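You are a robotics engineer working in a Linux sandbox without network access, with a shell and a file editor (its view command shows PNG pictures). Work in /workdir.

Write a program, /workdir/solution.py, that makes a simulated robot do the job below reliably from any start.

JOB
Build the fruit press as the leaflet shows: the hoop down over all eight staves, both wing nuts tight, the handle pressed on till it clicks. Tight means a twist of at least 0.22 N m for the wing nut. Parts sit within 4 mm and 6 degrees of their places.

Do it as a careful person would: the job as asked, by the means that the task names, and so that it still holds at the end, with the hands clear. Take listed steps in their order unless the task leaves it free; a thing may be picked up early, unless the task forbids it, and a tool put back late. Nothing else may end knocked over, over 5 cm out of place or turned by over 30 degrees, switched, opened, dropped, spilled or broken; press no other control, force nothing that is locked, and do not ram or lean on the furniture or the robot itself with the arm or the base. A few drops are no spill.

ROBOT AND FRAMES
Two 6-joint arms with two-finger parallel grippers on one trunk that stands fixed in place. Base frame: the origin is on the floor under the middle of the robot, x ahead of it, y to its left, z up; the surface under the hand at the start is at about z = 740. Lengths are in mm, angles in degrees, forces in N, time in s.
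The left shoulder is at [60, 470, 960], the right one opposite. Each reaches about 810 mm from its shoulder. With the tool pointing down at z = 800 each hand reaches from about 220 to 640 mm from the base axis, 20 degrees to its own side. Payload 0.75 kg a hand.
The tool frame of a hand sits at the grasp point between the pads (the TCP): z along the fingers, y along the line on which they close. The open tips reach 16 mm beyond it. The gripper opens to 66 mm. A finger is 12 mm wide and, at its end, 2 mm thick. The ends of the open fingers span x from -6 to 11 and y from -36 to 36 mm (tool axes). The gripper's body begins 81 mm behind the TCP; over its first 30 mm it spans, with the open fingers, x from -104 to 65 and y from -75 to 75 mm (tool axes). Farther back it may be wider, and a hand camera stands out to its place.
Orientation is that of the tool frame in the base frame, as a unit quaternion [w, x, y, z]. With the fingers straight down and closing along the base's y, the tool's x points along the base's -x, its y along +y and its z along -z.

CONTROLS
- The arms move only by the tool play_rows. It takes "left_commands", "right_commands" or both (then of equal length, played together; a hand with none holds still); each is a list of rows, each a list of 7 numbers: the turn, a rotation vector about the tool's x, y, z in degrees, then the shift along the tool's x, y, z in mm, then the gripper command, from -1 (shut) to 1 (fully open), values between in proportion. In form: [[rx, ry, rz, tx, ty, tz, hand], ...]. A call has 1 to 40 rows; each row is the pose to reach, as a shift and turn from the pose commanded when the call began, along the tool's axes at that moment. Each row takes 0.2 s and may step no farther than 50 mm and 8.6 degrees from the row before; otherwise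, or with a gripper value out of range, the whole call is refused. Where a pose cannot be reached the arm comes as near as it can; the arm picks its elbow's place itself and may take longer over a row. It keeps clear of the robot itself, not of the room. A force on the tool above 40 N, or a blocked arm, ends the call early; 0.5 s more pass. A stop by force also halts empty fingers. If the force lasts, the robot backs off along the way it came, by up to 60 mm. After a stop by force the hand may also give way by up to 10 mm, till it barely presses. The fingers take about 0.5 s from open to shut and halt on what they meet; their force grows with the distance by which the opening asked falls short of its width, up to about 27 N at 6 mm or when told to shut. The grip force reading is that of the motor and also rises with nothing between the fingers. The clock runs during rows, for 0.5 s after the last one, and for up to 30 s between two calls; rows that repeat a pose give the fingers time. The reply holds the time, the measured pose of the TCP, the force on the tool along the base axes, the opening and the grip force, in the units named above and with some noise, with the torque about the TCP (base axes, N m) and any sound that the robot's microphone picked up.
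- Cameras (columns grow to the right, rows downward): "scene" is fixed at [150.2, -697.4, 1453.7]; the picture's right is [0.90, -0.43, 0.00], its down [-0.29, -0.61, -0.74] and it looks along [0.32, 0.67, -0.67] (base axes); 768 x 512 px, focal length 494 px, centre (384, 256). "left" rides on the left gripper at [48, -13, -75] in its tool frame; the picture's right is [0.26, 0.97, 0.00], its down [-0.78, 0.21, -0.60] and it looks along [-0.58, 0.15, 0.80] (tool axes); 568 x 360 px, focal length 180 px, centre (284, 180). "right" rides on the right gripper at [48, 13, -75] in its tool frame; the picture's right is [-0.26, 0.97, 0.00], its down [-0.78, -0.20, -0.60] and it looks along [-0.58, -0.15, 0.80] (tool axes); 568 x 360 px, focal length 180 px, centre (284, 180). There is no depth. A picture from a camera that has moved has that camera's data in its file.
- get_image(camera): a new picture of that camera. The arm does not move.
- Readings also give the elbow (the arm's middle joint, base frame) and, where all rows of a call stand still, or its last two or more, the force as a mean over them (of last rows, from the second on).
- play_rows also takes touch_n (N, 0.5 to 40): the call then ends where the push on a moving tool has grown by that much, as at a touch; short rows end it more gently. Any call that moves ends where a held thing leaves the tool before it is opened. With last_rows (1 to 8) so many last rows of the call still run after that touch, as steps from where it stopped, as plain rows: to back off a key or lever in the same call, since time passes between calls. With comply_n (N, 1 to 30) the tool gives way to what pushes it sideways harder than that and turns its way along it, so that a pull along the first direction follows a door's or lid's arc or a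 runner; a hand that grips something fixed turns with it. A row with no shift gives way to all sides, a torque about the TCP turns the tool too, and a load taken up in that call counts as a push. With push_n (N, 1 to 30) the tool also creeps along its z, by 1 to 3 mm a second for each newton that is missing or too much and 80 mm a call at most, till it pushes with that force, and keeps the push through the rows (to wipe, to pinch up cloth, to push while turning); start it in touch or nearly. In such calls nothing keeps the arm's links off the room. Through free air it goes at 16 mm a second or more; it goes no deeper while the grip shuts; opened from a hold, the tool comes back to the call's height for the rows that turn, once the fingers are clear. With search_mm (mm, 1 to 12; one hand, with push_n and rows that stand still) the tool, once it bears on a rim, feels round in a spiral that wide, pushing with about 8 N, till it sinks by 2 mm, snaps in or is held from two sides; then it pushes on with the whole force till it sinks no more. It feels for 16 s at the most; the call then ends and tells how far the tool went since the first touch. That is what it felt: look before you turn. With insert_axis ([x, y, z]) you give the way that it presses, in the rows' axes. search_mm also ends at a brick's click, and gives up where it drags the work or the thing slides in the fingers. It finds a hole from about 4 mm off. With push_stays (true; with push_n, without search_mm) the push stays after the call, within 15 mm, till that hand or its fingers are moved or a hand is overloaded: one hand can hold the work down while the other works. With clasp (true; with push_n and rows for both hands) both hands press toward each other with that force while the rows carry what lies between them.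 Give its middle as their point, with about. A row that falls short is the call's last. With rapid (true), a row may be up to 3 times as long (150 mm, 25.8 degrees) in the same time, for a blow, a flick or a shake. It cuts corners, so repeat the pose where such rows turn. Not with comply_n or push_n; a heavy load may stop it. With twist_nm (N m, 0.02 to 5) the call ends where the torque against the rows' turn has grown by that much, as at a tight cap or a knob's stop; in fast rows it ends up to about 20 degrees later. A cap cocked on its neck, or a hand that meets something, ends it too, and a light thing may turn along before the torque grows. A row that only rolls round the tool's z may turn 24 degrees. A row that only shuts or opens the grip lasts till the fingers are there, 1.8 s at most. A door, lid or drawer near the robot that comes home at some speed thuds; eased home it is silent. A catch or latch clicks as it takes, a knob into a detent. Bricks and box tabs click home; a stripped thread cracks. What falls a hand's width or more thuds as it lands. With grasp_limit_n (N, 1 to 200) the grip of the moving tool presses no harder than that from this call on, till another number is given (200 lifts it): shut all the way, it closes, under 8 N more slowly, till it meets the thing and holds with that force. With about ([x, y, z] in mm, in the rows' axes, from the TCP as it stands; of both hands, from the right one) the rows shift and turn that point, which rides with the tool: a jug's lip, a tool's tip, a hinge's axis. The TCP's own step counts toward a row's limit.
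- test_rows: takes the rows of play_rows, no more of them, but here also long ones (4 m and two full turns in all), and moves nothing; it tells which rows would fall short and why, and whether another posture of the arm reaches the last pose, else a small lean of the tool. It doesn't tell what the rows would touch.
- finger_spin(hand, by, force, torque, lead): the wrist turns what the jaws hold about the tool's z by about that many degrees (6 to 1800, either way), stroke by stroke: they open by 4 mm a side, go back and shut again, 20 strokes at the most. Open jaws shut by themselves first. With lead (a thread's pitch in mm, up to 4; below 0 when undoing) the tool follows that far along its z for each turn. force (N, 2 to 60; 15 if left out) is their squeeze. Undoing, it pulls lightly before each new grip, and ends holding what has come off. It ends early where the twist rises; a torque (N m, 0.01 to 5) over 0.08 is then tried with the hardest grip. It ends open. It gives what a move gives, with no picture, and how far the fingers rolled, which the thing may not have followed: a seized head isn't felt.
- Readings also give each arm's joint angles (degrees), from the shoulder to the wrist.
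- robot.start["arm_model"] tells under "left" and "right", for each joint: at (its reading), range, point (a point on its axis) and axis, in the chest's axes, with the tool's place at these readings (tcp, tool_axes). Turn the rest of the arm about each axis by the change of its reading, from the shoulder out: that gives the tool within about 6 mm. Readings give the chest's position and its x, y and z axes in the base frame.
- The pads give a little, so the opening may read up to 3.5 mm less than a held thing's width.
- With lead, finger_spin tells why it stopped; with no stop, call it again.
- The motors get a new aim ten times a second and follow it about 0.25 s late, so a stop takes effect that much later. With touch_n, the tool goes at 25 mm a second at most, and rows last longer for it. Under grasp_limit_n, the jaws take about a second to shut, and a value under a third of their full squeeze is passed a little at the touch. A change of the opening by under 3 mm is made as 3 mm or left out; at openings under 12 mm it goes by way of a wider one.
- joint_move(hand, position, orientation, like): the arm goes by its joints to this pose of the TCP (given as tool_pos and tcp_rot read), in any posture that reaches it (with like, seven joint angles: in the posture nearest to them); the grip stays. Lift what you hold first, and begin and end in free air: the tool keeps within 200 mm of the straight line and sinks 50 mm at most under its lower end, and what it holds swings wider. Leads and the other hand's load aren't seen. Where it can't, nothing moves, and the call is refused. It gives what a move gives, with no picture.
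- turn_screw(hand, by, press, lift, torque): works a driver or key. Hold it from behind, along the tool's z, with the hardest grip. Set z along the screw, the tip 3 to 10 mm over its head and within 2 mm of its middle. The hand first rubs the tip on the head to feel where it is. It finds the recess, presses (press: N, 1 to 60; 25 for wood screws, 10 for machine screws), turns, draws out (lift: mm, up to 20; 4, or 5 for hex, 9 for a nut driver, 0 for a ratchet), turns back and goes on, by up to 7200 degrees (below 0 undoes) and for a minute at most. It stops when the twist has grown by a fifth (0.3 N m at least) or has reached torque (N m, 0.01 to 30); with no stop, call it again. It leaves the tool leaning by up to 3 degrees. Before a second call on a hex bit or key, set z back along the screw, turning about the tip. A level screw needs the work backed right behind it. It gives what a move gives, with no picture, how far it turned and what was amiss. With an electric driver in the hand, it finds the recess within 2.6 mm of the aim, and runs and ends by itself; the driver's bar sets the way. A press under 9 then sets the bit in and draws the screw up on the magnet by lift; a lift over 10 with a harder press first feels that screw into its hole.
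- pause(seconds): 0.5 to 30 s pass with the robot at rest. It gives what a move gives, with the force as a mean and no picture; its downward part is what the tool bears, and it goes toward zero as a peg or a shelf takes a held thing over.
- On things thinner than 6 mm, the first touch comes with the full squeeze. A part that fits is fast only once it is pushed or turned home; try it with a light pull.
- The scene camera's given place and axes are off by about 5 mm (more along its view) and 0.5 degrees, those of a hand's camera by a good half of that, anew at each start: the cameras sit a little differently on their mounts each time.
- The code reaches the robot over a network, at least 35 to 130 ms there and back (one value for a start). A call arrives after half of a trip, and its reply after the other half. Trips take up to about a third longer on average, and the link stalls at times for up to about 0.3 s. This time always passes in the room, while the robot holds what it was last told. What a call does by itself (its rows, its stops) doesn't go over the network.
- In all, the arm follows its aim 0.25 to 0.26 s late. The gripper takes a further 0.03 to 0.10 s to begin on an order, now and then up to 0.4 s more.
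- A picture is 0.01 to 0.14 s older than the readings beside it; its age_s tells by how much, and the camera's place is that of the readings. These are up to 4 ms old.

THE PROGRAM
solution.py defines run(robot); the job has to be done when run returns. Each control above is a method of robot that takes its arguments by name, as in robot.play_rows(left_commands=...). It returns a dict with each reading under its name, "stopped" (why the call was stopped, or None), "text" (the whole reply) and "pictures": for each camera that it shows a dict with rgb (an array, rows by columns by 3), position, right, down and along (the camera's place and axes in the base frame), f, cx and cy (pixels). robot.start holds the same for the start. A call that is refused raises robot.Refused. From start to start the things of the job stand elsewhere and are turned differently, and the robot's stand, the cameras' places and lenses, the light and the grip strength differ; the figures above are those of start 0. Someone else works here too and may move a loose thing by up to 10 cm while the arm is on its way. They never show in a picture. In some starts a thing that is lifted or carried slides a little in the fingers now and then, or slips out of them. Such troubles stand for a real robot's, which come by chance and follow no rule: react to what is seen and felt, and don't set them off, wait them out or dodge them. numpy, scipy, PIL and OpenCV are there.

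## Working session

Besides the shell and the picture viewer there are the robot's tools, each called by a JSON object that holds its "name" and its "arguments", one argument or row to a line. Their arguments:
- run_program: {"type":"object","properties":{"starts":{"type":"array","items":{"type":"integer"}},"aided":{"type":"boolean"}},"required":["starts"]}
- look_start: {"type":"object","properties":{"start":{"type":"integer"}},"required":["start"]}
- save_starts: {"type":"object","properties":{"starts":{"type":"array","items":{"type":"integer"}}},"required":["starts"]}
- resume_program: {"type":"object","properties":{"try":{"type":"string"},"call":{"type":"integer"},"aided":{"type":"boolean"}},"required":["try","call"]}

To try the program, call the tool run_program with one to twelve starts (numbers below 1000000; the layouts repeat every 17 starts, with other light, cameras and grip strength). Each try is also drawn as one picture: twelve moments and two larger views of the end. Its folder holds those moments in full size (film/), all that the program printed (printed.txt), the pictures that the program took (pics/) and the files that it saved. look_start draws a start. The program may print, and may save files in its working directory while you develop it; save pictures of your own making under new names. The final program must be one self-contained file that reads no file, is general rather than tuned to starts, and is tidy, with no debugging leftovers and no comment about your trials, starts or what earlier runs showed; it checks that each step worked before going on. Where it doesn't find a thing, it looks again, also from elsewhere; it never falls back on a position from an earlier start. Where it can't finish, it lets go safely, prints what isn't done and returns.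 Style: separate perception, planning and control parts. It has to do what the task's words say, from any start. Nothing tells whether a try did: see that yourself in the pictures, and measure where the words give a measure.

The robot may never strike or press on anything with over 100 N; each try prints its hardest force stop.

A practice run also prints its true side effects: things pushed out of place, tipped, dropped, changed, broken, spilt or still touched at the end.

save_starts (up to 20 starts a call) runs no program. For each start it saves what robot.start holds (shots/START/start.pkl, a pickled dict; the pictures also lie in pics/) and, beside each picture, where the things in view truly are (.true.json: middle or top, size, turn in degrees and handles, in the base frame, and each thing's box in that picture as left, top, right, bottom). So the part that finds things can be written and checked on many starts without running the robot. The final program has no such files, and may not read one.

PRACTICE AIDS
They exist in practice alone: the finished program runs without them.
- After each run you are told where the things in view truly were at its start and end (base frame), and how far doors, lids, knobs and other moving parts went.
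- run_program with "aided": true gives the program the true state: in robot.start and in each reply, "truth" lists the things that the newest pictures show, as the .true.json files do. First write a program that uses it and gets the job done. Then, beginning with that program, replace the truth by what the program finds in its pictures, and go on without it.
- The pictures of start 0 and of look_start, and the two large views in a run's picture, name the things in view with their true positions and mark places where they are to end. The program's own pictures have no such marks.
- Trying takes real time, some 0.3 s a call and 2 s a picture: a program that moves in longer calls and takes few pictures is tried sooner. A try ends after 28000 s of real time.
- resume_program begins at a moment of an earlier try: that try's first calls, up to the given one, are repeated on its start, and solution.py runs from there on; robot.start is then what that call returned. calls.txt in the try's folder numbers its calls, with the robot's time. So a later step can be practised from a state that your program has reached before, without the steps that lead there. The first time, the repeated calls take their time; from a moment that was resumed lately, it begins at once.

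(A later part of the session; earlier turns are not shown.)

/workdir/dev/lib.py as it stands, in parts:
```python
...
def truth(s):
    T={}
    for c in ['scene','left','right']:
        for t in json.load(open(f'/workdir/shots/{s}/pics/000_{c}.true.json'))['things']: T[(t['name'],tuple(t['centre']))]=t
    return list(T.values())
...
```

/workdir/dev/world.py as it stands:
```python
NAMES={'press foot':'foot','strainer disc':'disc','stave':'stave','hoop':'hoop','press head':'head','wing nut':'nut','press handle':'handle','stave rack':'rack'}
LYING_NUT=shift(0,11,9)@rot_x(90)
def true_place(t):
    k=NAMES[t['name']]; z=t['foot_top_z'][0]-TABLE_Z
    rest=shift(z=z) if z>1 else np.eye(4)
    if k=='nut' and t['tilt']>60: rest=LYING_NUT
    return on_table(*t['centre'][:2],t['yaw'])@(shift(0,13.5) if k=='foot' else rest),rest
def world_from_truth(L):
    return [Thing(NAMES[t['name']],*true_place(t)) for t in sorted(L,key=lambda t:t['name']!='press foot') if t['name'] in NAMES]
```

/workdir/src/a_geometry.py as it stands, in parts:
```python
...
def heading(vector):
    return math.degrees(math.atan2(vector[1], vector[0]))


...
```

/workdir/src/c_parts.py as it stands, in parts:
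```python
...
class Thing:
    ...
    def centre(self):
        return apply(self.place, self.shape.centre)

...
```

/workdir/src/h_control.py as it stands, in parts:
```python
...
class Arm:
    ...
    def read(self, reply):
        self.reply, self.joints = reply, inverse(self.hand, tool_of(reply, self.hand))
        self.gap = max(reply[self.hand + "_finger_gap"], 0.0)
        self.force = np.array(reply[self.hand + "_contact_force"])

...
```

```bash
cd /workdir && cat dev/e10.py dev/e11.py dev/surv.py dev/t_guess.py dev/show.py dev/lib.py dev/build.sh dev/ed.py dev/c_nut.py dev/t_plan.py; ls runs; cat shots/0/pics/000_scene.true.json | head -50
```

```text
def rd(arm): 
    r=arm.reply; return 'z',apply(arm.tool,FINGERTIP),'F',arm.force,'T',np.array(r[arm.hand+'_wrist_torque'])*100,'gap',arm.gap
def move(H,t,goals,base,entry,lift,**k):
    p=plan_transfer(t,goals,H.others(t),lift,**k)
    if not p: return False
    say('transfer',t.kind.name,p.hand,p.grasp.name,p.grasp.lean,p.cost,p.take.opening,p.leave.opening)
    try: H.take(t,p.take)
    except Trouble as e:
        say(e)
        if 'where' not in str(e): raise
        SPY.get_image(camera='scene'); SPY.get_image(camera='left'); t.place=true_place(thing_(SPY.truth,'press handle')[0])[0]; t.doubt=5; return False
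    H.leave(t,p.leave,base,entry,lift)
    a=H.arms[p.hand]; v=a.look(); f=track(v,t,nearby(t,H.things)); say('left',t.kind.name,f.support,t.centre,tr(t.kind.name,t.centre),tr('foot')); return True
def run(robot):
    robot=Spy(robot); H=Hands(robot); at=restore(H,robot)
    foot=H.things[0]; head=H.of_kind('head')[0]; t=H.of_kind('handle')[0]
    if at=='nutleft':
        goals=alike(t.kind,head.place@shift(z=PEG_TOP-8))
        if not move(H,t,goals,head,8,30):
            say(move(H,t,[(p@s,c) for p,c in handy_places(t,'left',H.others(t),np.zeros((0,2)),np.eye(4)) for s in turns(2)],None,0,30))
            say(move(H,t,goals,head,8,30))
        checkpoint(H,'handle'); at='handle'
    if at=='handle':
        top=apply(t.place,(0,0,23)); h=min(HANDS,key=lambda h:norm(top-SHOULDER[h])); arm=H.arms[h]
        for lean in range(0,40,2):
            T=outward(h,top,lean)@shift(*-FINGERTIP)
            if stretch(h,shift(z=30)@T)<585: break
        say(h,lean); arm.grip(0); H.travel(arm,shift(z=30)@T); H.observe(arm.look(),t,arm); T[:3,3]+=apply(t.place,(0,0,23))-top
        arm.settle(shift(z=6)@T)
        for z in range(2,-24,-2):
            try: arm.step(shift(z=z)@T,gain=0)
            except Stopped as e: say(e); break
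            arm.look(); say(z,*rd(arm),tr('handle'))
            if arm.force[2]>33: break
        arm.step(shift(z=30)@T); H.observe(arm.look(),t,arm); say(tr('handle'))
SURVEY=[((300,430,1060),(450,430),0),((420,330,1050),(660,330),0),((480,270,1050),(500,-40),25),((300,330,1060),(480,0),0),((330,110,1050),(520,-60),-30),((290,20,1000),(500,-40),20)]
def run(robot):
    robot=Spy(robot); H=Hands(robot)
    for h,a in H.arms.items():
        log(a.find_mount()); a.jump(inverse(h,parked(h)))
    v=View(robot.get_image(camera='scene')['pictures']['scene']); keep(v,'scene',truth=robot.truth)
    for h,a in H.arms.items():
        s=np.array([1,-SENSE[h],1])
        for i,(point,target,roll) in enumerate(SURVEY):
            T=overlooking(h,point*s,(*target,TABLE_Z+30)*s,roll)
            if not reachable(h,T): say('unreachable',point); continue
            H.travel(a,T); v=a.look(); keep(v,f'{h}{i}',joints=v.joints,mount=a.mount,hand=h,truth=robot.truth)
from calib import *
exec(open('world.py').read())
def survey(s,run='033'):
    V=[loadview(f'../runs/{run}_start{s}/{h}{i}.view') for h in HANDS for i in range(6)]
    for v in V: v.joints,v.mount,v.hand=v.d['joints'],v.d['mount'],v.d['hand']
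    return V
def calibrated(s):
    V=survey(s); W=world_from_truth(truth(s)); foot=W[0]; S=[]; foot.doubt=3
    for v in V:
        f=track(v,foot,nearby(foot,W),shifts=4,turns=3)
        if f.support>.5 and f.seen>150: S.append((v.hand,v.joints,inv(v.tool)@f.place))
    E,P=fit_errors(S,foot.place)
    for v in V: v.tool=true_tool(v.hand,v.joints,E[v.hand]); v.camera=v.tool@v.mount
    print(s,len(S),planar(P)-planar(foot.place))
    return V,W
if __name__=='__main__':
    ims=[]
    G=np.stack(np.meshgrid(np.arange(160,880,3.),np.arange(-700,700,3.),indexing='ij'),-1)
    for s in map(int,sys.argv[1:]):
        V,W=calibrated(s); num=0; den=0
        P=np.concatenate([G,np.full(G.shape[:2]+(1,),742.)],-1)
        for v in V:
            px=v.project(P); d=apply(inv(v.camera),P); w=v.shows(px.reshape(-1,2)).reshape(G.shape[:2])*(d[...,2]>20)/(d**2).sum(-1)**2
            num=num+sample(v.balanced.astype(np.float32),px)*w[...,None]; den=den+w
        im=np.clip(num/(den[...,None]+1e-20)*170,0,255).astype(np.uint8)[::-1,::-1,::-1].copy()
        for x in (220,260): cv2.line(im,(0,int((877-x)/3)),(30,int((877-x)/3)),(0,255,0)); cv2.line(im,(220,int((877-x)/3)),(240,int((877-x)/3)),(0,255,0))
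        ims.append(im)
    tile(ims,3)
from surv import *
for s in map(int,sys.argv[1:]):
    V,W=calibrated(s); t0=time.time(); print('front',table_front(V),end=' '); known=[]; 
    off=None
    for name in ('foot','rack','head','hoop','handle','nut','disc'):
        T=[t for t in W if t.kind.name==name]
        G=list(guesses(KINDS[name],T[0].rest,V,known,3))
        out=[]
        for sc,P in G:
            c=apply(P[0],T[0].shape.centre); t=min(T,key=lambda t:norm(t.centre-c)); d=norm(t.centre-c)
            out.append(f'{sc:.2f}'+(f'*{d:.0f}/{min(norm(turn_of(inv(P[0])@t.place@q)) for q in t.kind.symmetry):.0f}' if d<30 else ''))
            if d<30: t.place=shift(*c-t.centre)@t.place if name!='rack' else t.place
        print(name,*out,end=' | ')
        known+=[(t.shape,t.place) for t in T+[t for t in W if name=='rack' and t.kind.name=='stave']]
    print(round(time.time()-t0,1))
"""show.py run cols pattern... : overlays of saved fits"""
from calib import *
def rundir(r): return sorted(glob.glob(f'/workdir/runs/{r}*'))[-1]
if __name__=='__main__':
    d=rundir(sys.argv[1]); cols=int(sys.argv[2]); ims=[]
    for pat in sys.argv[3:]:
        full=pat.endswith('!'); pat=pat.rstrip('!')
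        for f in sorted(glob.glob(f'{d}/{pat}*.view')):
            v=loadview(f); D=v.d
            if 'hidden' in D: v.hidden=np.unpackbits(D['hidden'])[:v.hidden.size].reshape(v.size)
            W=1500//cols
            im=draw(v,[(KINDS[D['kind']].shape,D['place'])] if 'kind' in D else [],others=[(KINDS[k].shape,p) for k,p in D.get('others',[])],maxw=(W,W*.75),pad=25,box=(0,0,v.size[1],v.size[0]) if full else None)
            cv2.putText(im,os.path.basename(f)[:-5],(3,14),0,.5,(255,255,0),1); ims.append(im)
    tile(ims,cols)
import os; os.environ["OMP_NUM_THREADS"]=os.environ["OPENBLAS_NUM_THREADS"]="1"
import glob,pickle,json,sys,os,time
def load_src(ns, only=None):
    for f in sorted(glob.glob('/workdir/src/*.py')):
        if only and os.path.basename(f)[0] not in only: continue
        exec(compile(open(f).read(),f,'exec'),ns)
def truth(s):
    T={}
    for c in ['scene','left','right']:
        for t in json.load(open(f'/workdir/shots/{s}/pics/000_{c}.true.json'))['things']: T[(t['name'],tuple(t['centre']))]=t
    return list(T.values())
def pic(f,cam=None):
    r=pickle.load(open(f,'rb')); P=r['pictures']
    return P[cam] if cam else list(P.values())[0]
sys.path.insert(0,'/workdir/dev')
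from mont import mont
#!/bin/bash
# build.sh [extra files...] -> solution.py
cd /workdir; cat src/*.py "$@" > solution.py; python3 -c "import ast;ast.parse(open('solution.py').read())" && wc -l solution.py
def sub(f,a,b):
    s=open(f).read(); assert s.count(a)>=1,(f,a); open(f,'w').write(s.replace(a,b,1))
from calib import *
exec(open('world.py').read())
def scaled(s,sz=None):
    wing = prism([(8.7, 0.1), (13.6, 3.7), (20.9, 12.2), (19.8, 21.8), (13.1, 21.7), (5.2, 11.9)], -1.8, 1.8)
    B=[("brass", ring([(4.2, 0), (9, 0), (9, 12.1), (4.2, 12.1)], 16))]+[("brass", placed(rot_z(a) @ rot_x(90), wing)) for a in (0, 180)]
    return Shape([(c,(v*s,f)) for c,(v,f) in B],1.5)
F=sorted(glob.glob('../runs/031*/*_nut.view'))+sorted(glob.glob('../runs/031*/*_turn.view'))+sorted(glob.glob('../runs/027*/*_turn.view'))[:9]
P=None
D=[]
for f in F:
    v=loadview(f)
    if 'held' in f or v.tool[2,3]<930 or v.tool[2,3]>975: continue
    D.append((f,v))
for s in (1,1.02,1.04):
    S=scaled(s); R=[]
    for f,v in D:
        left=v.tool[1,3]>0; p=shift(*((365,78) if left else (348,-122)),v.tool[2,3]-22)
        fit=best_fit(v,S,p,spread(p,(4,4,5),(1,1,200)),(),[p@rot_z(a) for a in range(0,180,20)],(7,4.5,2.8,1.6,.9),.6)
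        if fit.support>.45: R.append((left,*fit.place[:3,3],*unit((v.camera[:3,3]-v.tool[:3,3])[:2]),fit.support))
    R=np.array(R)
    for left in (0,1):
        r=R[R[:,0]==left]; A=np.r_[np.c_[np.ones(len(r)),np.zeros(len(r)),r[:,4],-r[:,5]],np.c_[np.zeros(len(r)),np.ones(len(r)),r[:,5],r[:,4]]]
        x=np.linalg.lstsq(A,np.r_[r[:,1],r[:,2]],rcond=None)[0]; print(s,left,len(r),'centre, toward camera, sideways',x,'minz',r[:,3].min().round(1),'sup',r[:,6].mean().round(2),np.ptp(np.degrees(np.arctan2(r[:,5],r[:,4]))).round())
from calib import *
exec(open('/workdir/dev/world.py').read())
for s in map(int,sys.argv[1:]):
    W=world_from_truth(truth(s)); foot=W[0]; foot.place=on_table(365,-25,-90); foot.doubt=1
    W=[t for t in W if t.kind.name not in('nut',)]
    def show(n,p,t0): print(n,p and (p.hand,p.grasp.name,p.grasp.lean,round(p.take.cost,1),round(p.leave.cost,1),p.take.opening,p.leave.opening),round(time.time()-t0,2))
    for name,z,lift in (('disc',FLOOR_Z,30),('stave',0,30),('hoop',135,35),('head',SHOULDER_Z-BAR_LOW,40),('handle',SHOULDER_Z-BAR_LOW+105,35)):
        ts=[t for t in W if t.kind.name==name]
        ts.sort(key=lambda t:-norm(t.centre-SHOULDER['left']))
        for t,k in zip(ts,(0,2,4,6,1,3,5,7)):
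            t0=time.time(); g=foot.place@(shift(z=z) if name!='stave' else rot_z(45*k-90)@shift(0,POCKET_RADIUS,FLOOR_Z))
            p=plan_transfer(t,alike(t.kind,g),[o for o in W if o is not t],lift); show(name+str(k),p,t0)
            if p:
                t0=time.time(); cl=cloud_of([o for o in W if o is not t]); h=p.hand
                sol=Solid(gripper_blocks(h,p.grasp.width)+[(placed(inv(p.grasp.tool),b),0) for b in t.shape.boxes])
                r=plan_route(h,inverse(h,p.take.tools[1]),inverse(h,p.leave.tools[1]),sol,cl); print('   route',r and len(r),round(time.time()-t0,2))
            t.place=g
002_start8
003_start0
004_start1
005_start0
005_start9
006_start12
006_start13
007_start11
007_start13
008_start13
009_start13
010_start13
011_start13
012_start13
013_start13
014_start13
015_start13
016_start13
017_start13
018_start13
019_start13
020_start13
021_start13
022_start13
023_start13
024_start13
025_start13
026_start13
027_start13
028_start13
029_start13
030_start13
031_start13
032_start13
033_start0
033_start1
033_start10
033_start11
033_start2
033_start3
033_start4
033_start5
033_start6
033_start7
033_start8
033_start9
{"time_s": 0.0, "things": [{"name": "press foot", "centre": [540.0, -41.0, 845.0], "size": [228.0, 197.0, 211.0], "yaw": 98.0, "tilt": 0, "foot_top_z": [740.0, 951.0], "box": [365, 159, 471, 307]}, {"name": "strainer disc", "centre": [303.0, -124.0, 753.0], "size": [89.0, 89.0, 26.0], "yaw": -71.0, "tilt": 0, "foot_top_z": [740.0, 766.0], "box": [306, 311, 355, 350]}, {"name": "stave", "centre": [486.0, 291.0, 802.0], "size": [34.0, 10.0, 100.0], "yaw": -103.0, "tilt": 0, "foot_top_z": [752.0, 852.0], "box": [337, 174, 341, 190]}, {"name": "stave", "centre": [535.0, 279.0, 802.0], "size": [34.0, 10.0, 100.0], "yaw": -103.0, "tilt": 0, "foot_top_z":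 [752.0, 852.0], "box": [356, 147, 362, 187]}, {"name": "stave", "centre": [583.0, 268.0, 802.0], "size": [34.0, 10.0, 100.0], "yaw": -103.0, "tilt": 0, "foot_top_z": [752.0, 852.0], "box": [376, 143, 382, 185]}, {"name": "stave", "centre": [632.0, 256.0, 802.0], "size": [34.0, 10.0, 100.0], "yaw": -103.0, "tilt": 0, "foot_top_z": [752.0, 852.0], "box": [395, 141, 403, 183]}, {"name": "stave", "centre": [470.0, 223.0, 802.0], "size": [34.0, 10.0, 100.0], "yaw": -103.0, "tilt": 0, "foot_top_z": [752.0, 852.0], "box": [339, 172, 347, 206]}, {"name": "stave", "centre": [518.0, 211.0, 802.0], "size": [34.0, 10.0, 100.0], "yaw": -103.0, "tilt": 0, "foot_top_z": [752.0, 852.0], "box": [360, 160, 368, 204]}, {"name": "stave", "centre": [567.0, 200.0, 802.0], "size": [34.0, 10.0, 100.0], "yaw": -103.0, "tilt": 0, "foot_top_z": [752.0, 852.0], "box": [381, 158, 389, 201]}, {"name": "stave", "centre": [615.0, 188.0, 802.0], "size": [34.0, 10.0, 100.0], "yaw": -103.0, "tilt": 0, "foot_top_z": [752.0, 852.0], "box": [402, 156, 410, 199]}, {"name": "hoop", "centre": [345.0, -319.0, 749.0], "size": [139.0, 139.0, 18.0], "yaw": 178.0, "tilt": 0, "foot_top_z": [740.0, 758.0], "box": [355, 367, 442, 450]}, {"name": "press head", "centre": [570.0, -291.0, 800.0], "size": [232.0, 92.0, 121.0], "yaw": 32.0, "tilt": 0, "foot_top_z": [740.0, 861.0], "box": [473, 280, 541, 382]}, {"name": "wing nut", "centre": [324.0, -25.0, 749.0], "size": [42.0, 18.0, 22.0], "yaw": 119.0, "tilt": 90, "foot_top_z": [740.0, 758.0], "box": [315, 282, 334, 297]}, {"name": "wing nut", "centre": [561.0, 119.0, 749.0], "size": [42.0, 18.0, 22.0], "yaw": -157.0, "tilt": 90, "foot_top_z": [740.0, 758.0], "box": [394, 211, 404, 222]}, {"name": "press handle", "centre": [329.0, 181.0, 751.0], "size": [26.0, 110.0, 23.0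], "yaw": 97.0, "tilt": 0, "foot_top_z": [740.0, 763.0], "box": [270, 218, 316, 241]}, {"name": "stave rack", "centre": [551.0, 240.0, 753.0], "size": [130.0, 190.0, 26.0], "yaw": -103.0, "tilt": 0, "foot_top_z": [740.0, 766.0], "box": [333, 171, 416, 215]}]}
```

View /workdir/start0/pics/000_scene.png

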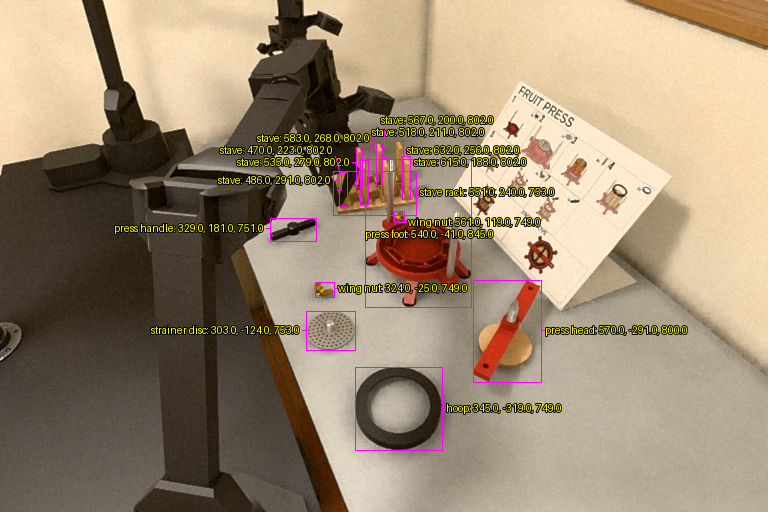

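```bash
cd /workdir && cat dev/calib.py; cd dev; cat > t_lay.py <<'E'
from calib import *
exec(open('world.py').read())
for s in range(17):
    W=world_from_truth(truth(s))
    print(s,' '.join(f"{t.kind.name}({t.centre[0]:.0f},{t.centre[1]:.0f},{heading(t.place[:2,0]):.0f})" for t in W if t.kind.name!='stave'),sum(t.kind.name=='stave' for t in W))
E
python3 t_lay.py; cat t_draw.py; ls ../v
```

```text
from lib import *
load_src(globals())
np.set_printoptions(precision=2,suppress=True,linewidth=200)
def qp(r,h): q=r[h+'_tcp_rot']; return pose(Rotation.from_quat([*q[1:],q[0]]).as_matrix(), r[h+'_tool_pos'])
def draw(view,items,sc=3,box=None,gamma=.7,others=(),pad=12,maxw=None):
    im=(255*(view.rgb[:,:,::-1]/255.)**gamma).astype(np.uint8)
    os_=[Outline(view,s,T,2,[x for x in items if x[1] is not T]+list(others)) for s,T in items]
    os2=[(o,T) for o,(s,T) in zip(os_,items) if o.count]
    if box is None:
        if os2:
            P=np.vstack([o.pixels for o,T in os2]); x0,y0=np.maximum(P.min(0)-pad,0).astype(int); x1,y1=(P.max(0)+pad).astype(int)
        else: x0,y0,x1,y1=0,0,568,360
    else: x0,y0,x1,y1=box
    im=im[y0:y1,x0:x1]
    if maxw: sc=min(maxw[0]/im.shape[1],maxw[1]/im.shape[0])
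    im=cv2.resize(im,None,fx=sc,fy=sc,interpolation=cv2.INTER_CUBIC)
    for o,T in os2:
        w=o.match(T,.7)[1]/np.maximum(o.weight,1e-6)
        for p,ww in zip(o.pixels,w):
            c=((p-(x0,y0)+.5)*sc-.5)*16
            cv2.circle(im,(int(c[0]),int(c[1])),14,(0,255,0) if ww>.5 else (255,0,255),-1,cv2.LINE_AA,4)
    return im
def calibrate(build,par,obs,free,blurs=(3,2,1.5,1,1,.8,.8),spacing=2.5,sig=4.,verbose=True):
    """obs: list of dict(views, place, prior, cov, others, sub=[T...])"""
    par=dict(par); p0=dict(par); n=len(free)
    for blur in blurs:
        S=Shape(build(par),spacing)
        dV=[]
        for k in free:
            q=dict(par); q[k]+=.01
            V=np.vstack([b[0] for _,b in build(q)]); d=(V-S.vertices)/.01
            dV.append(d[S.ends[:,0]]*(1-S.share[:,None])+d[S.ends[:,1]]*S.share[:,None])
        dV=np.array(dV)
        H=np.eye(n)/sig**2; g=np.array([p0[k]-par[k] for k in free])/sig**2; sup=[]
        for o in obs:
            F=Fit(o['views'],S,o['prior'],o['cov'],o.get('others',()),start=o['place'],blurs=(blur,)); o['place']=F.place; o['fit']=F; sup.append(F.support)
            K=inv(o['cov']); A=K.copy(); a=-K@twist(inv(o['prior'])@F.place); B=np.zeros((6,n))
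            for ol in F.outlines:
                gaps,w=ol.match(F.place,blur*.7); w=w/max(blur,1)**2; J=ol.jacobian(F.place)
                Jp=np.einsum('nj,knj->nk',J[:,:3],dV[:,ol.index])
                A+=J.T@(J*w[:,None]); a+=J.T@(gaps*w); B+=J.T@(Jp*w[:,None]); H+=Jp.T@(Jp*w[:,None]); g+=Jp.T@(gaps*w)
            H-=B.T@inv(A)@B; g-=B.T@inv(A)@a; o['sch']=(inv(A),a,B)
        dx=np.linalg.solve(H,g)
        for o in obs: Ai,a,B=o['sch']; o['place']=o['place']@untwist(Ai@(a-B@dx))
        for k,d in zip(free,dx): par[k]+=d
        if verbose: print('blur',blur,'support',np.mean(sup).round(3),'step',np.abs(dx).max().round(2))
    sd=np.sqrt(np.diag(inv(H)))
    print(', '.join(f'{k}={par[k]:.1f}' for k in par)); print('weak:',{k:round(s,1) for k,s in zip(free,sd) if s>.4})
    return par
def mount_of(d,h):
    v=View(d['pictures'][h]); T=qp(d,h)
    F=Fit([v],jaws_shape(d[h+'_finger_gap']),T,spread(T,(2.5,2.5,4),.3,v.camera),blurs=(10,7,5,3,2,1,1))
    return inv(F.place)@v.camera, inv(T)@v.camera   # true, given camera in tool
_mc={}
def hview(run,name,start,gap=66):
    r=pickle.load(open(f'/workdir/runs/{run}/{name}.pkl','rb')); h=list(r['pictures'])[0]; p=r['pictures'][h]
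    if (start,h) not in _mc: _mc[start,h]=mount_of(pickle.load(open(f'/workdir/shots/{start}/start.pkl','rb')),h)
    true,given=_mc[start,h]; tool=camera_of(p)@inv(given)
    v=View(p,tool@true,tool,gap); v.truth=r.get('truth'); v.hand=h
    return v
def tpose(t,off=(0,0)): return on_table(*t['centre'][:2],t['yaw'])@shift(*off)
def thing(L,name): return [t for t in L if t['name']==name]
def loadview(f):
    d=pickle.load(open(f,'rb'))
    v=View(dict(rgb=d['rgb'],f=d['f'],cx=d['middle'][0]+.5,cy=d['middle'][1]+.5),d['camera'],d['tool'],d['gap']); v.d=d
    return v
def tile(ims,cols,out='/workdir/v/a.png'):
    H=max(i.shape[0] for i in ims); W=max(i.shape[1] for i in ims)
    ims=[np.pad(i,((0,H-i.shape[0]+2),(0,W-i.shape[1]+2),(0,0))) for i in ims]
    ims+=[ims[0]*0]*(-len(ims)%cols)
    cv2.imwrite(out,np.vstack([np.hstack(ims[i:i+cols]) for i in range(0,len(ims),cols)]))
0 foot(540,-41,98) disc(303,-124,-71) hoop(345,-319,178) head(570,-291,32) nut(324,-25,119) nut(561,119,-157) handle(329,181,97) rack(551,240,-103) 8
1 foot(441,-8,-79) disc(626,-44,-170) hoop(331,-312,-159) head(497,-313,-92) nut(287,-131,90) nut(387,-182,74) handle(509,406,7) rack(473,240,-95) 8
2 foot(441,-38,-90) disc(334,-345,85) hoop(404,-511,-21) head(610,-310,71) nut(534,325,62) nut(303,-162,-50) handle(370,284,-111) rack(439,166,-92) 8
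3 foot(456,-8,-86) disc(278,-75,179) hoop(324,-318,105) head(624,-315,83) nut(461,-228,-115) nut(287,51,43) handle(584,225,-4) rack(392,197,-92) 8
4 foot(495,-9,-92) disc(319,-209,-127) hoop(348,-414,-89) head(558,-281,133) nut(423,152,138) nut(368,231,169) handle(668,113,172) rack(529,260,-92) 8
5 foot(617,-116,-81) disc(371,-231,-56) hoop(388,-435,-33) head(621,-370,-141) nut(301,126,90) nut(328,-67,-57) handle(678,218,174) rack(514,134,-98) 8
6 foot(532,-54,101) disc(304,-36,93) hoop(342,-363,17) head(590,-448,-109) nut(356,-215,101) nut(304,166,85) handle(627,323,90) rack(453,164,-92) 8
7 foot(494,-58,-85) disc(408,-269,130) hoop(419,-459,48) head(626,-346,112) nut(419,134,27) nut(692,-129,171) handle(377,241,48) rack(559,207,-89) 8
8 foot(441,-72,-170) disc(300,-268,-74) hoop(304,-428,-92) head(534,-422,-75) nut(271,-166,10) nut(265,-65,60) handle(334,163,-16) rack(515,144,-102) 8
9 foot(495,-51,-94) disc(344,-240,-87) hoop(389,-432,-134) head(628,-310,-25) nut(310,56,160) nut(344,-135,90) handle(570,267,104) rack(525,160,-90) 8
10 foot(486,-39,-87) disc(293,-161,17) hoop(340,-330,92) head(602,-334,-118) nut(273,-30,48) nut(402,375,133) handle(304,302,-100) rack(529,209,-67) 8
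11 foot(544,-20,37) disc(302,-157,-63) hoop(354,-373,-129) head(538,-387,87) nut(321,47,-112) nut(298,280,-67) handle(550,337,116) rack(481,213,-88) 8
12 foot(581,-75,102) disc(394,-127,3) hoop(384,-444,-100) head(621,-409,83) nut(361,129,-153) nut(388,-29,-20) handle(547,318,158) rack(528,148,-93) 8
13 foot(565,-31,-90) disc(388,-223,-101) hoop(402,-378,178) head(647,-346,-81) nut(302,-81,-2) nut(315,42,147) handle(743,227,-88) rack(506,186,-98) 8
14 foot(521,-65,69) disc(313,-75,17) hoop(316,-398,-83) head(599,-374,54) nut(296,96,24) nut(291,-198,-36) handle(630,187,-24) rack(451,212,-89) 8
15 foot(586,-103,-113) disc(376,-228,-89) hoop(339,-408,-119) head(559,-432,-127) nut(326,-132,-123) nut(384,18,-8) handle(386,359,107) rack(439,172,-84) 8
16 foot(510,-19,-84) disc(316,-222,69) hoop(375,-469,91) head(568,-271,144) nut(318,-64,-77) nut(368,79,92) handle(368,354,141) rack(555,247,-96) 8
from calib import *
exec(open('/workdir/dev/world.py').read())
for s in range(17):
    W=world_from_truth(truth(s)); foot=W[0]; print(s,planar(foot.place).round())
    for i in range(4):
        t0=time.time(); p=plan_draw(foot,W[1:],'left')
        if not p: break
        st,path,hit=p; foot.place=on_table(*path[-1]); W=[t for t in W if t not in hit]
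        print('   ',st.hand,round(st.grasp.cost,1),round(st.cost,1),st.opening,'rim at',round(heading(st.tool[:3,3]-st.place[:3,3])),len(path),path[-1].round(),round(float(station_cost(path[-1],'left')),1),[t.kind.name for t in hit],round(time.time()-t0,1))
a.png
b.png
leaf.png
m0.png
m1.png
m2.png
```

```bash
cd /workdir && grep -n -i -A32 -B12 "twist\|torque against" runs/031_start13/log.txt | cut -c1-230 | head -80; tail -12 runs/032_start13/log.txt | cut -c1-200
```

```text
870 restored /workdir/runs/031_start13/ckpt_nutleft.pkl
870 transfer handle left bar 40 12.5 38 38
872 track handle 0.6 156 moved [-6.4  2.4  1.1] [ 0.   0.  -0.2] 0.09
873   step to [688.8 227.9 767.5] miss [-1.7 -2.4  3.9] F [-7.3  3.2  2.3] gap 38.0
874   step to [688.8 227.9 767.5] miss [ 0.1 -1.6  1.4] F [-7.   3.   2.3] gap 38.0
875 track handle 0.04 153 moved [ 0.2 -2.1 -1.6] [-0.1  0.  -0. ] 0.05
```

```bash
cd /workdir/dev && python3 surv.py 0 1 2 3 4 5 6 7 8 >/dev/null
```

```text
(no output)
```

```bash
cd /workdir && ls runs/031_start13 | grep -v view | head -20; cut -c1-220 runs/031_start13/printed.txt | head -40; grep -n "#" runs/031_start13/log.txt | cut -c1-250| head; tail -30 runs/031_start13/calls.txt | cut -c1-200
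```

```text
calls.txt
ckpt_nutleft.pkl
ckpt_nutright.pkl
film
film.png
log.txt
pics
printed.txt
servo.txt
solution.py
585 restored /workdir/runs/025_start13/ckpt_head.pkl
585 0.59 [ 51.   19.1  80.9   0.   80.  -62.4]
608 True
609 z [ 343.5 -115.8  961.9] F [-0.4 -0.8  9.6] T [-13.  16.  -2.] gap 40.3 q6 -59.42 aim6 -59.78 [([346.0, -121.0, 957.0], 24.0, 0), ([405.0, 359.0, 751.0], -108.0, 0)]
611 z [ 344.3 -118.2  960.9] F [-1.2 -5.1  7.5] T [-4. -4.  8.] gap 40.5 q6 119.67 aim6 120.22
706 10 stopped in row 24 (right hand): the torque grew by the amount asked; the commanded pose is now the measured one z [ 345.  -121.8  944.9] F [-0.8  0.   0.7] T [ 8.  0. -7.] gap 22.9 q6 81.13 aim6 81.13
708 0 z [ 344.2 -120.7  945. ] F [ 0.5 -0.7  1.1] T [-1. -3. 32.] gap 23.3 q6 83.7 aim6 85.13 19.0
710 1 z [ 344.4 -120.7  945. ] F [0.1 0.  0.9] T [ 5.  4. 32.] gap 23.3 q6 87.77 aim6 89.13 14.0
712 2 z [ 344.3 -120.6  944.9] F [-1.2 -1.8  0.6] T [ 1. -1. 46.] gap 23.3 q6 91.79 aim6 93.13 11.0
714 3 z [ 344.4 -120.7  944.9] F [-2.1 -3.3 -0.1] T [11. -3. 56.] gap 23.3 q6 95.48 aim6 97.13 7.0
716 4 z [ 344.5 -120.7  944.8] F [ 1.1 -1.1  0.9] T [-7. 15. 66.] gap 23.3 q6 98.88 aim6 101.13 4.0
718 4 z [ 344.6 -120.7  945. ] F [0.  0.4 0.1] T [-3.  8. -8.] gap 22.7 q6 86.18 aim6 86.13 3.0
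721 checkpoint nutright
721 0.26 [ 51.4  29.4  64.4   0.2  86.4 105.2]
746 True
747 z [369.4  84.1 961.3] F [ 0.4 -1.5 -3.1] T [ -7. -12.   5.] gap 40.5 q6 104.79 aim6 104.74 [([346.0, -121.0, 950.0], 3.0, 0), ([367.0, 79.0, 959.0], -36.0, 1)]
749 z [362.4  74.8 962.3] F [  7.1 -14.8   0.1] T [-8. -7.  5.] gap 40.5 q6 -74.91 aim6 -75.26
859 12 stopped in row 19 (left hand): the torque grew by the amount asked; the commanded pose is now the measured one z [364.4  76.6 947.6] F [ 2.6 -2.7  0.3] T [-3.  3. -3.] gap 24.4 q6 -46.3 aim6 -46.3
861 0 z [363.2  77.3 947.6] F [ 1.1 -0.7  0.1] T [-1. -7.  8.] gap 21.4 q6 -49.35 aim6 -50.3 123.0
863 1 z [362.9  77.5 947.6] F [ 0.4 -1.5  0.8] T [ 3. -1. 52.] gap 22.1 q6 -52.42 aim6 -54.3 123.0
865 2 z [362.7  77.5 947.5] F [-0.1 -1.7  3.2] T [-7.  2. 73.] gap 22.1 q6 -55.8 aim6 -58.3 119.0
867 2 z [363.3  77.6 947.6] F [ 0.6 -0.2 -0.3] T [-5.  1. -7.] gap 21.4 q6 -42.9 aim6 -43.3 119.0
870 checkpoint nutleft
90:706    # play_rows ['stopped in row 24 (right hand): the torque grew by the amount asked; the commanded pose is now the measured one']
199:859    # play_rows ['stopped in row 19 (left hand): the torque grew by the amount asked; the commanded pose is now the measured one']
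841 1127.2 s play_rows
842 1128.4 s play_rows
843 1136.0 s play_rows
844 1138.2 s play_rows
845 1139.8 s play_rows
846 1142.1 s play_rows
847 1143.3 s play_rows
848 1143.4 s get_image
849 1144.4 s play_rows
850 1146.0 s play_rows
851 1154.4 s play_rows
852 1156.6 s play_rows
853 1158.0 s play_rows
854 1160.2 s play_rows
855 1161.5 s play_rows
856 1161.7 s get_image
857 1162.6 s play_rows
858 1163.8 s play_rows
859 1168.3 s play_rows
860 1169.3 s play_rows
861 1169.4 s get_image
862 1170.5 s play_rows
863 1170.6 s get_image
864 1171.6 s play_rows
865 1171.7 s get_image
866 1173.4 s play_rows
867 1173.5 s get_image
868 1174.9 s play_rows
869 1176.9 s play_rows
870 1178.0 s pause
```

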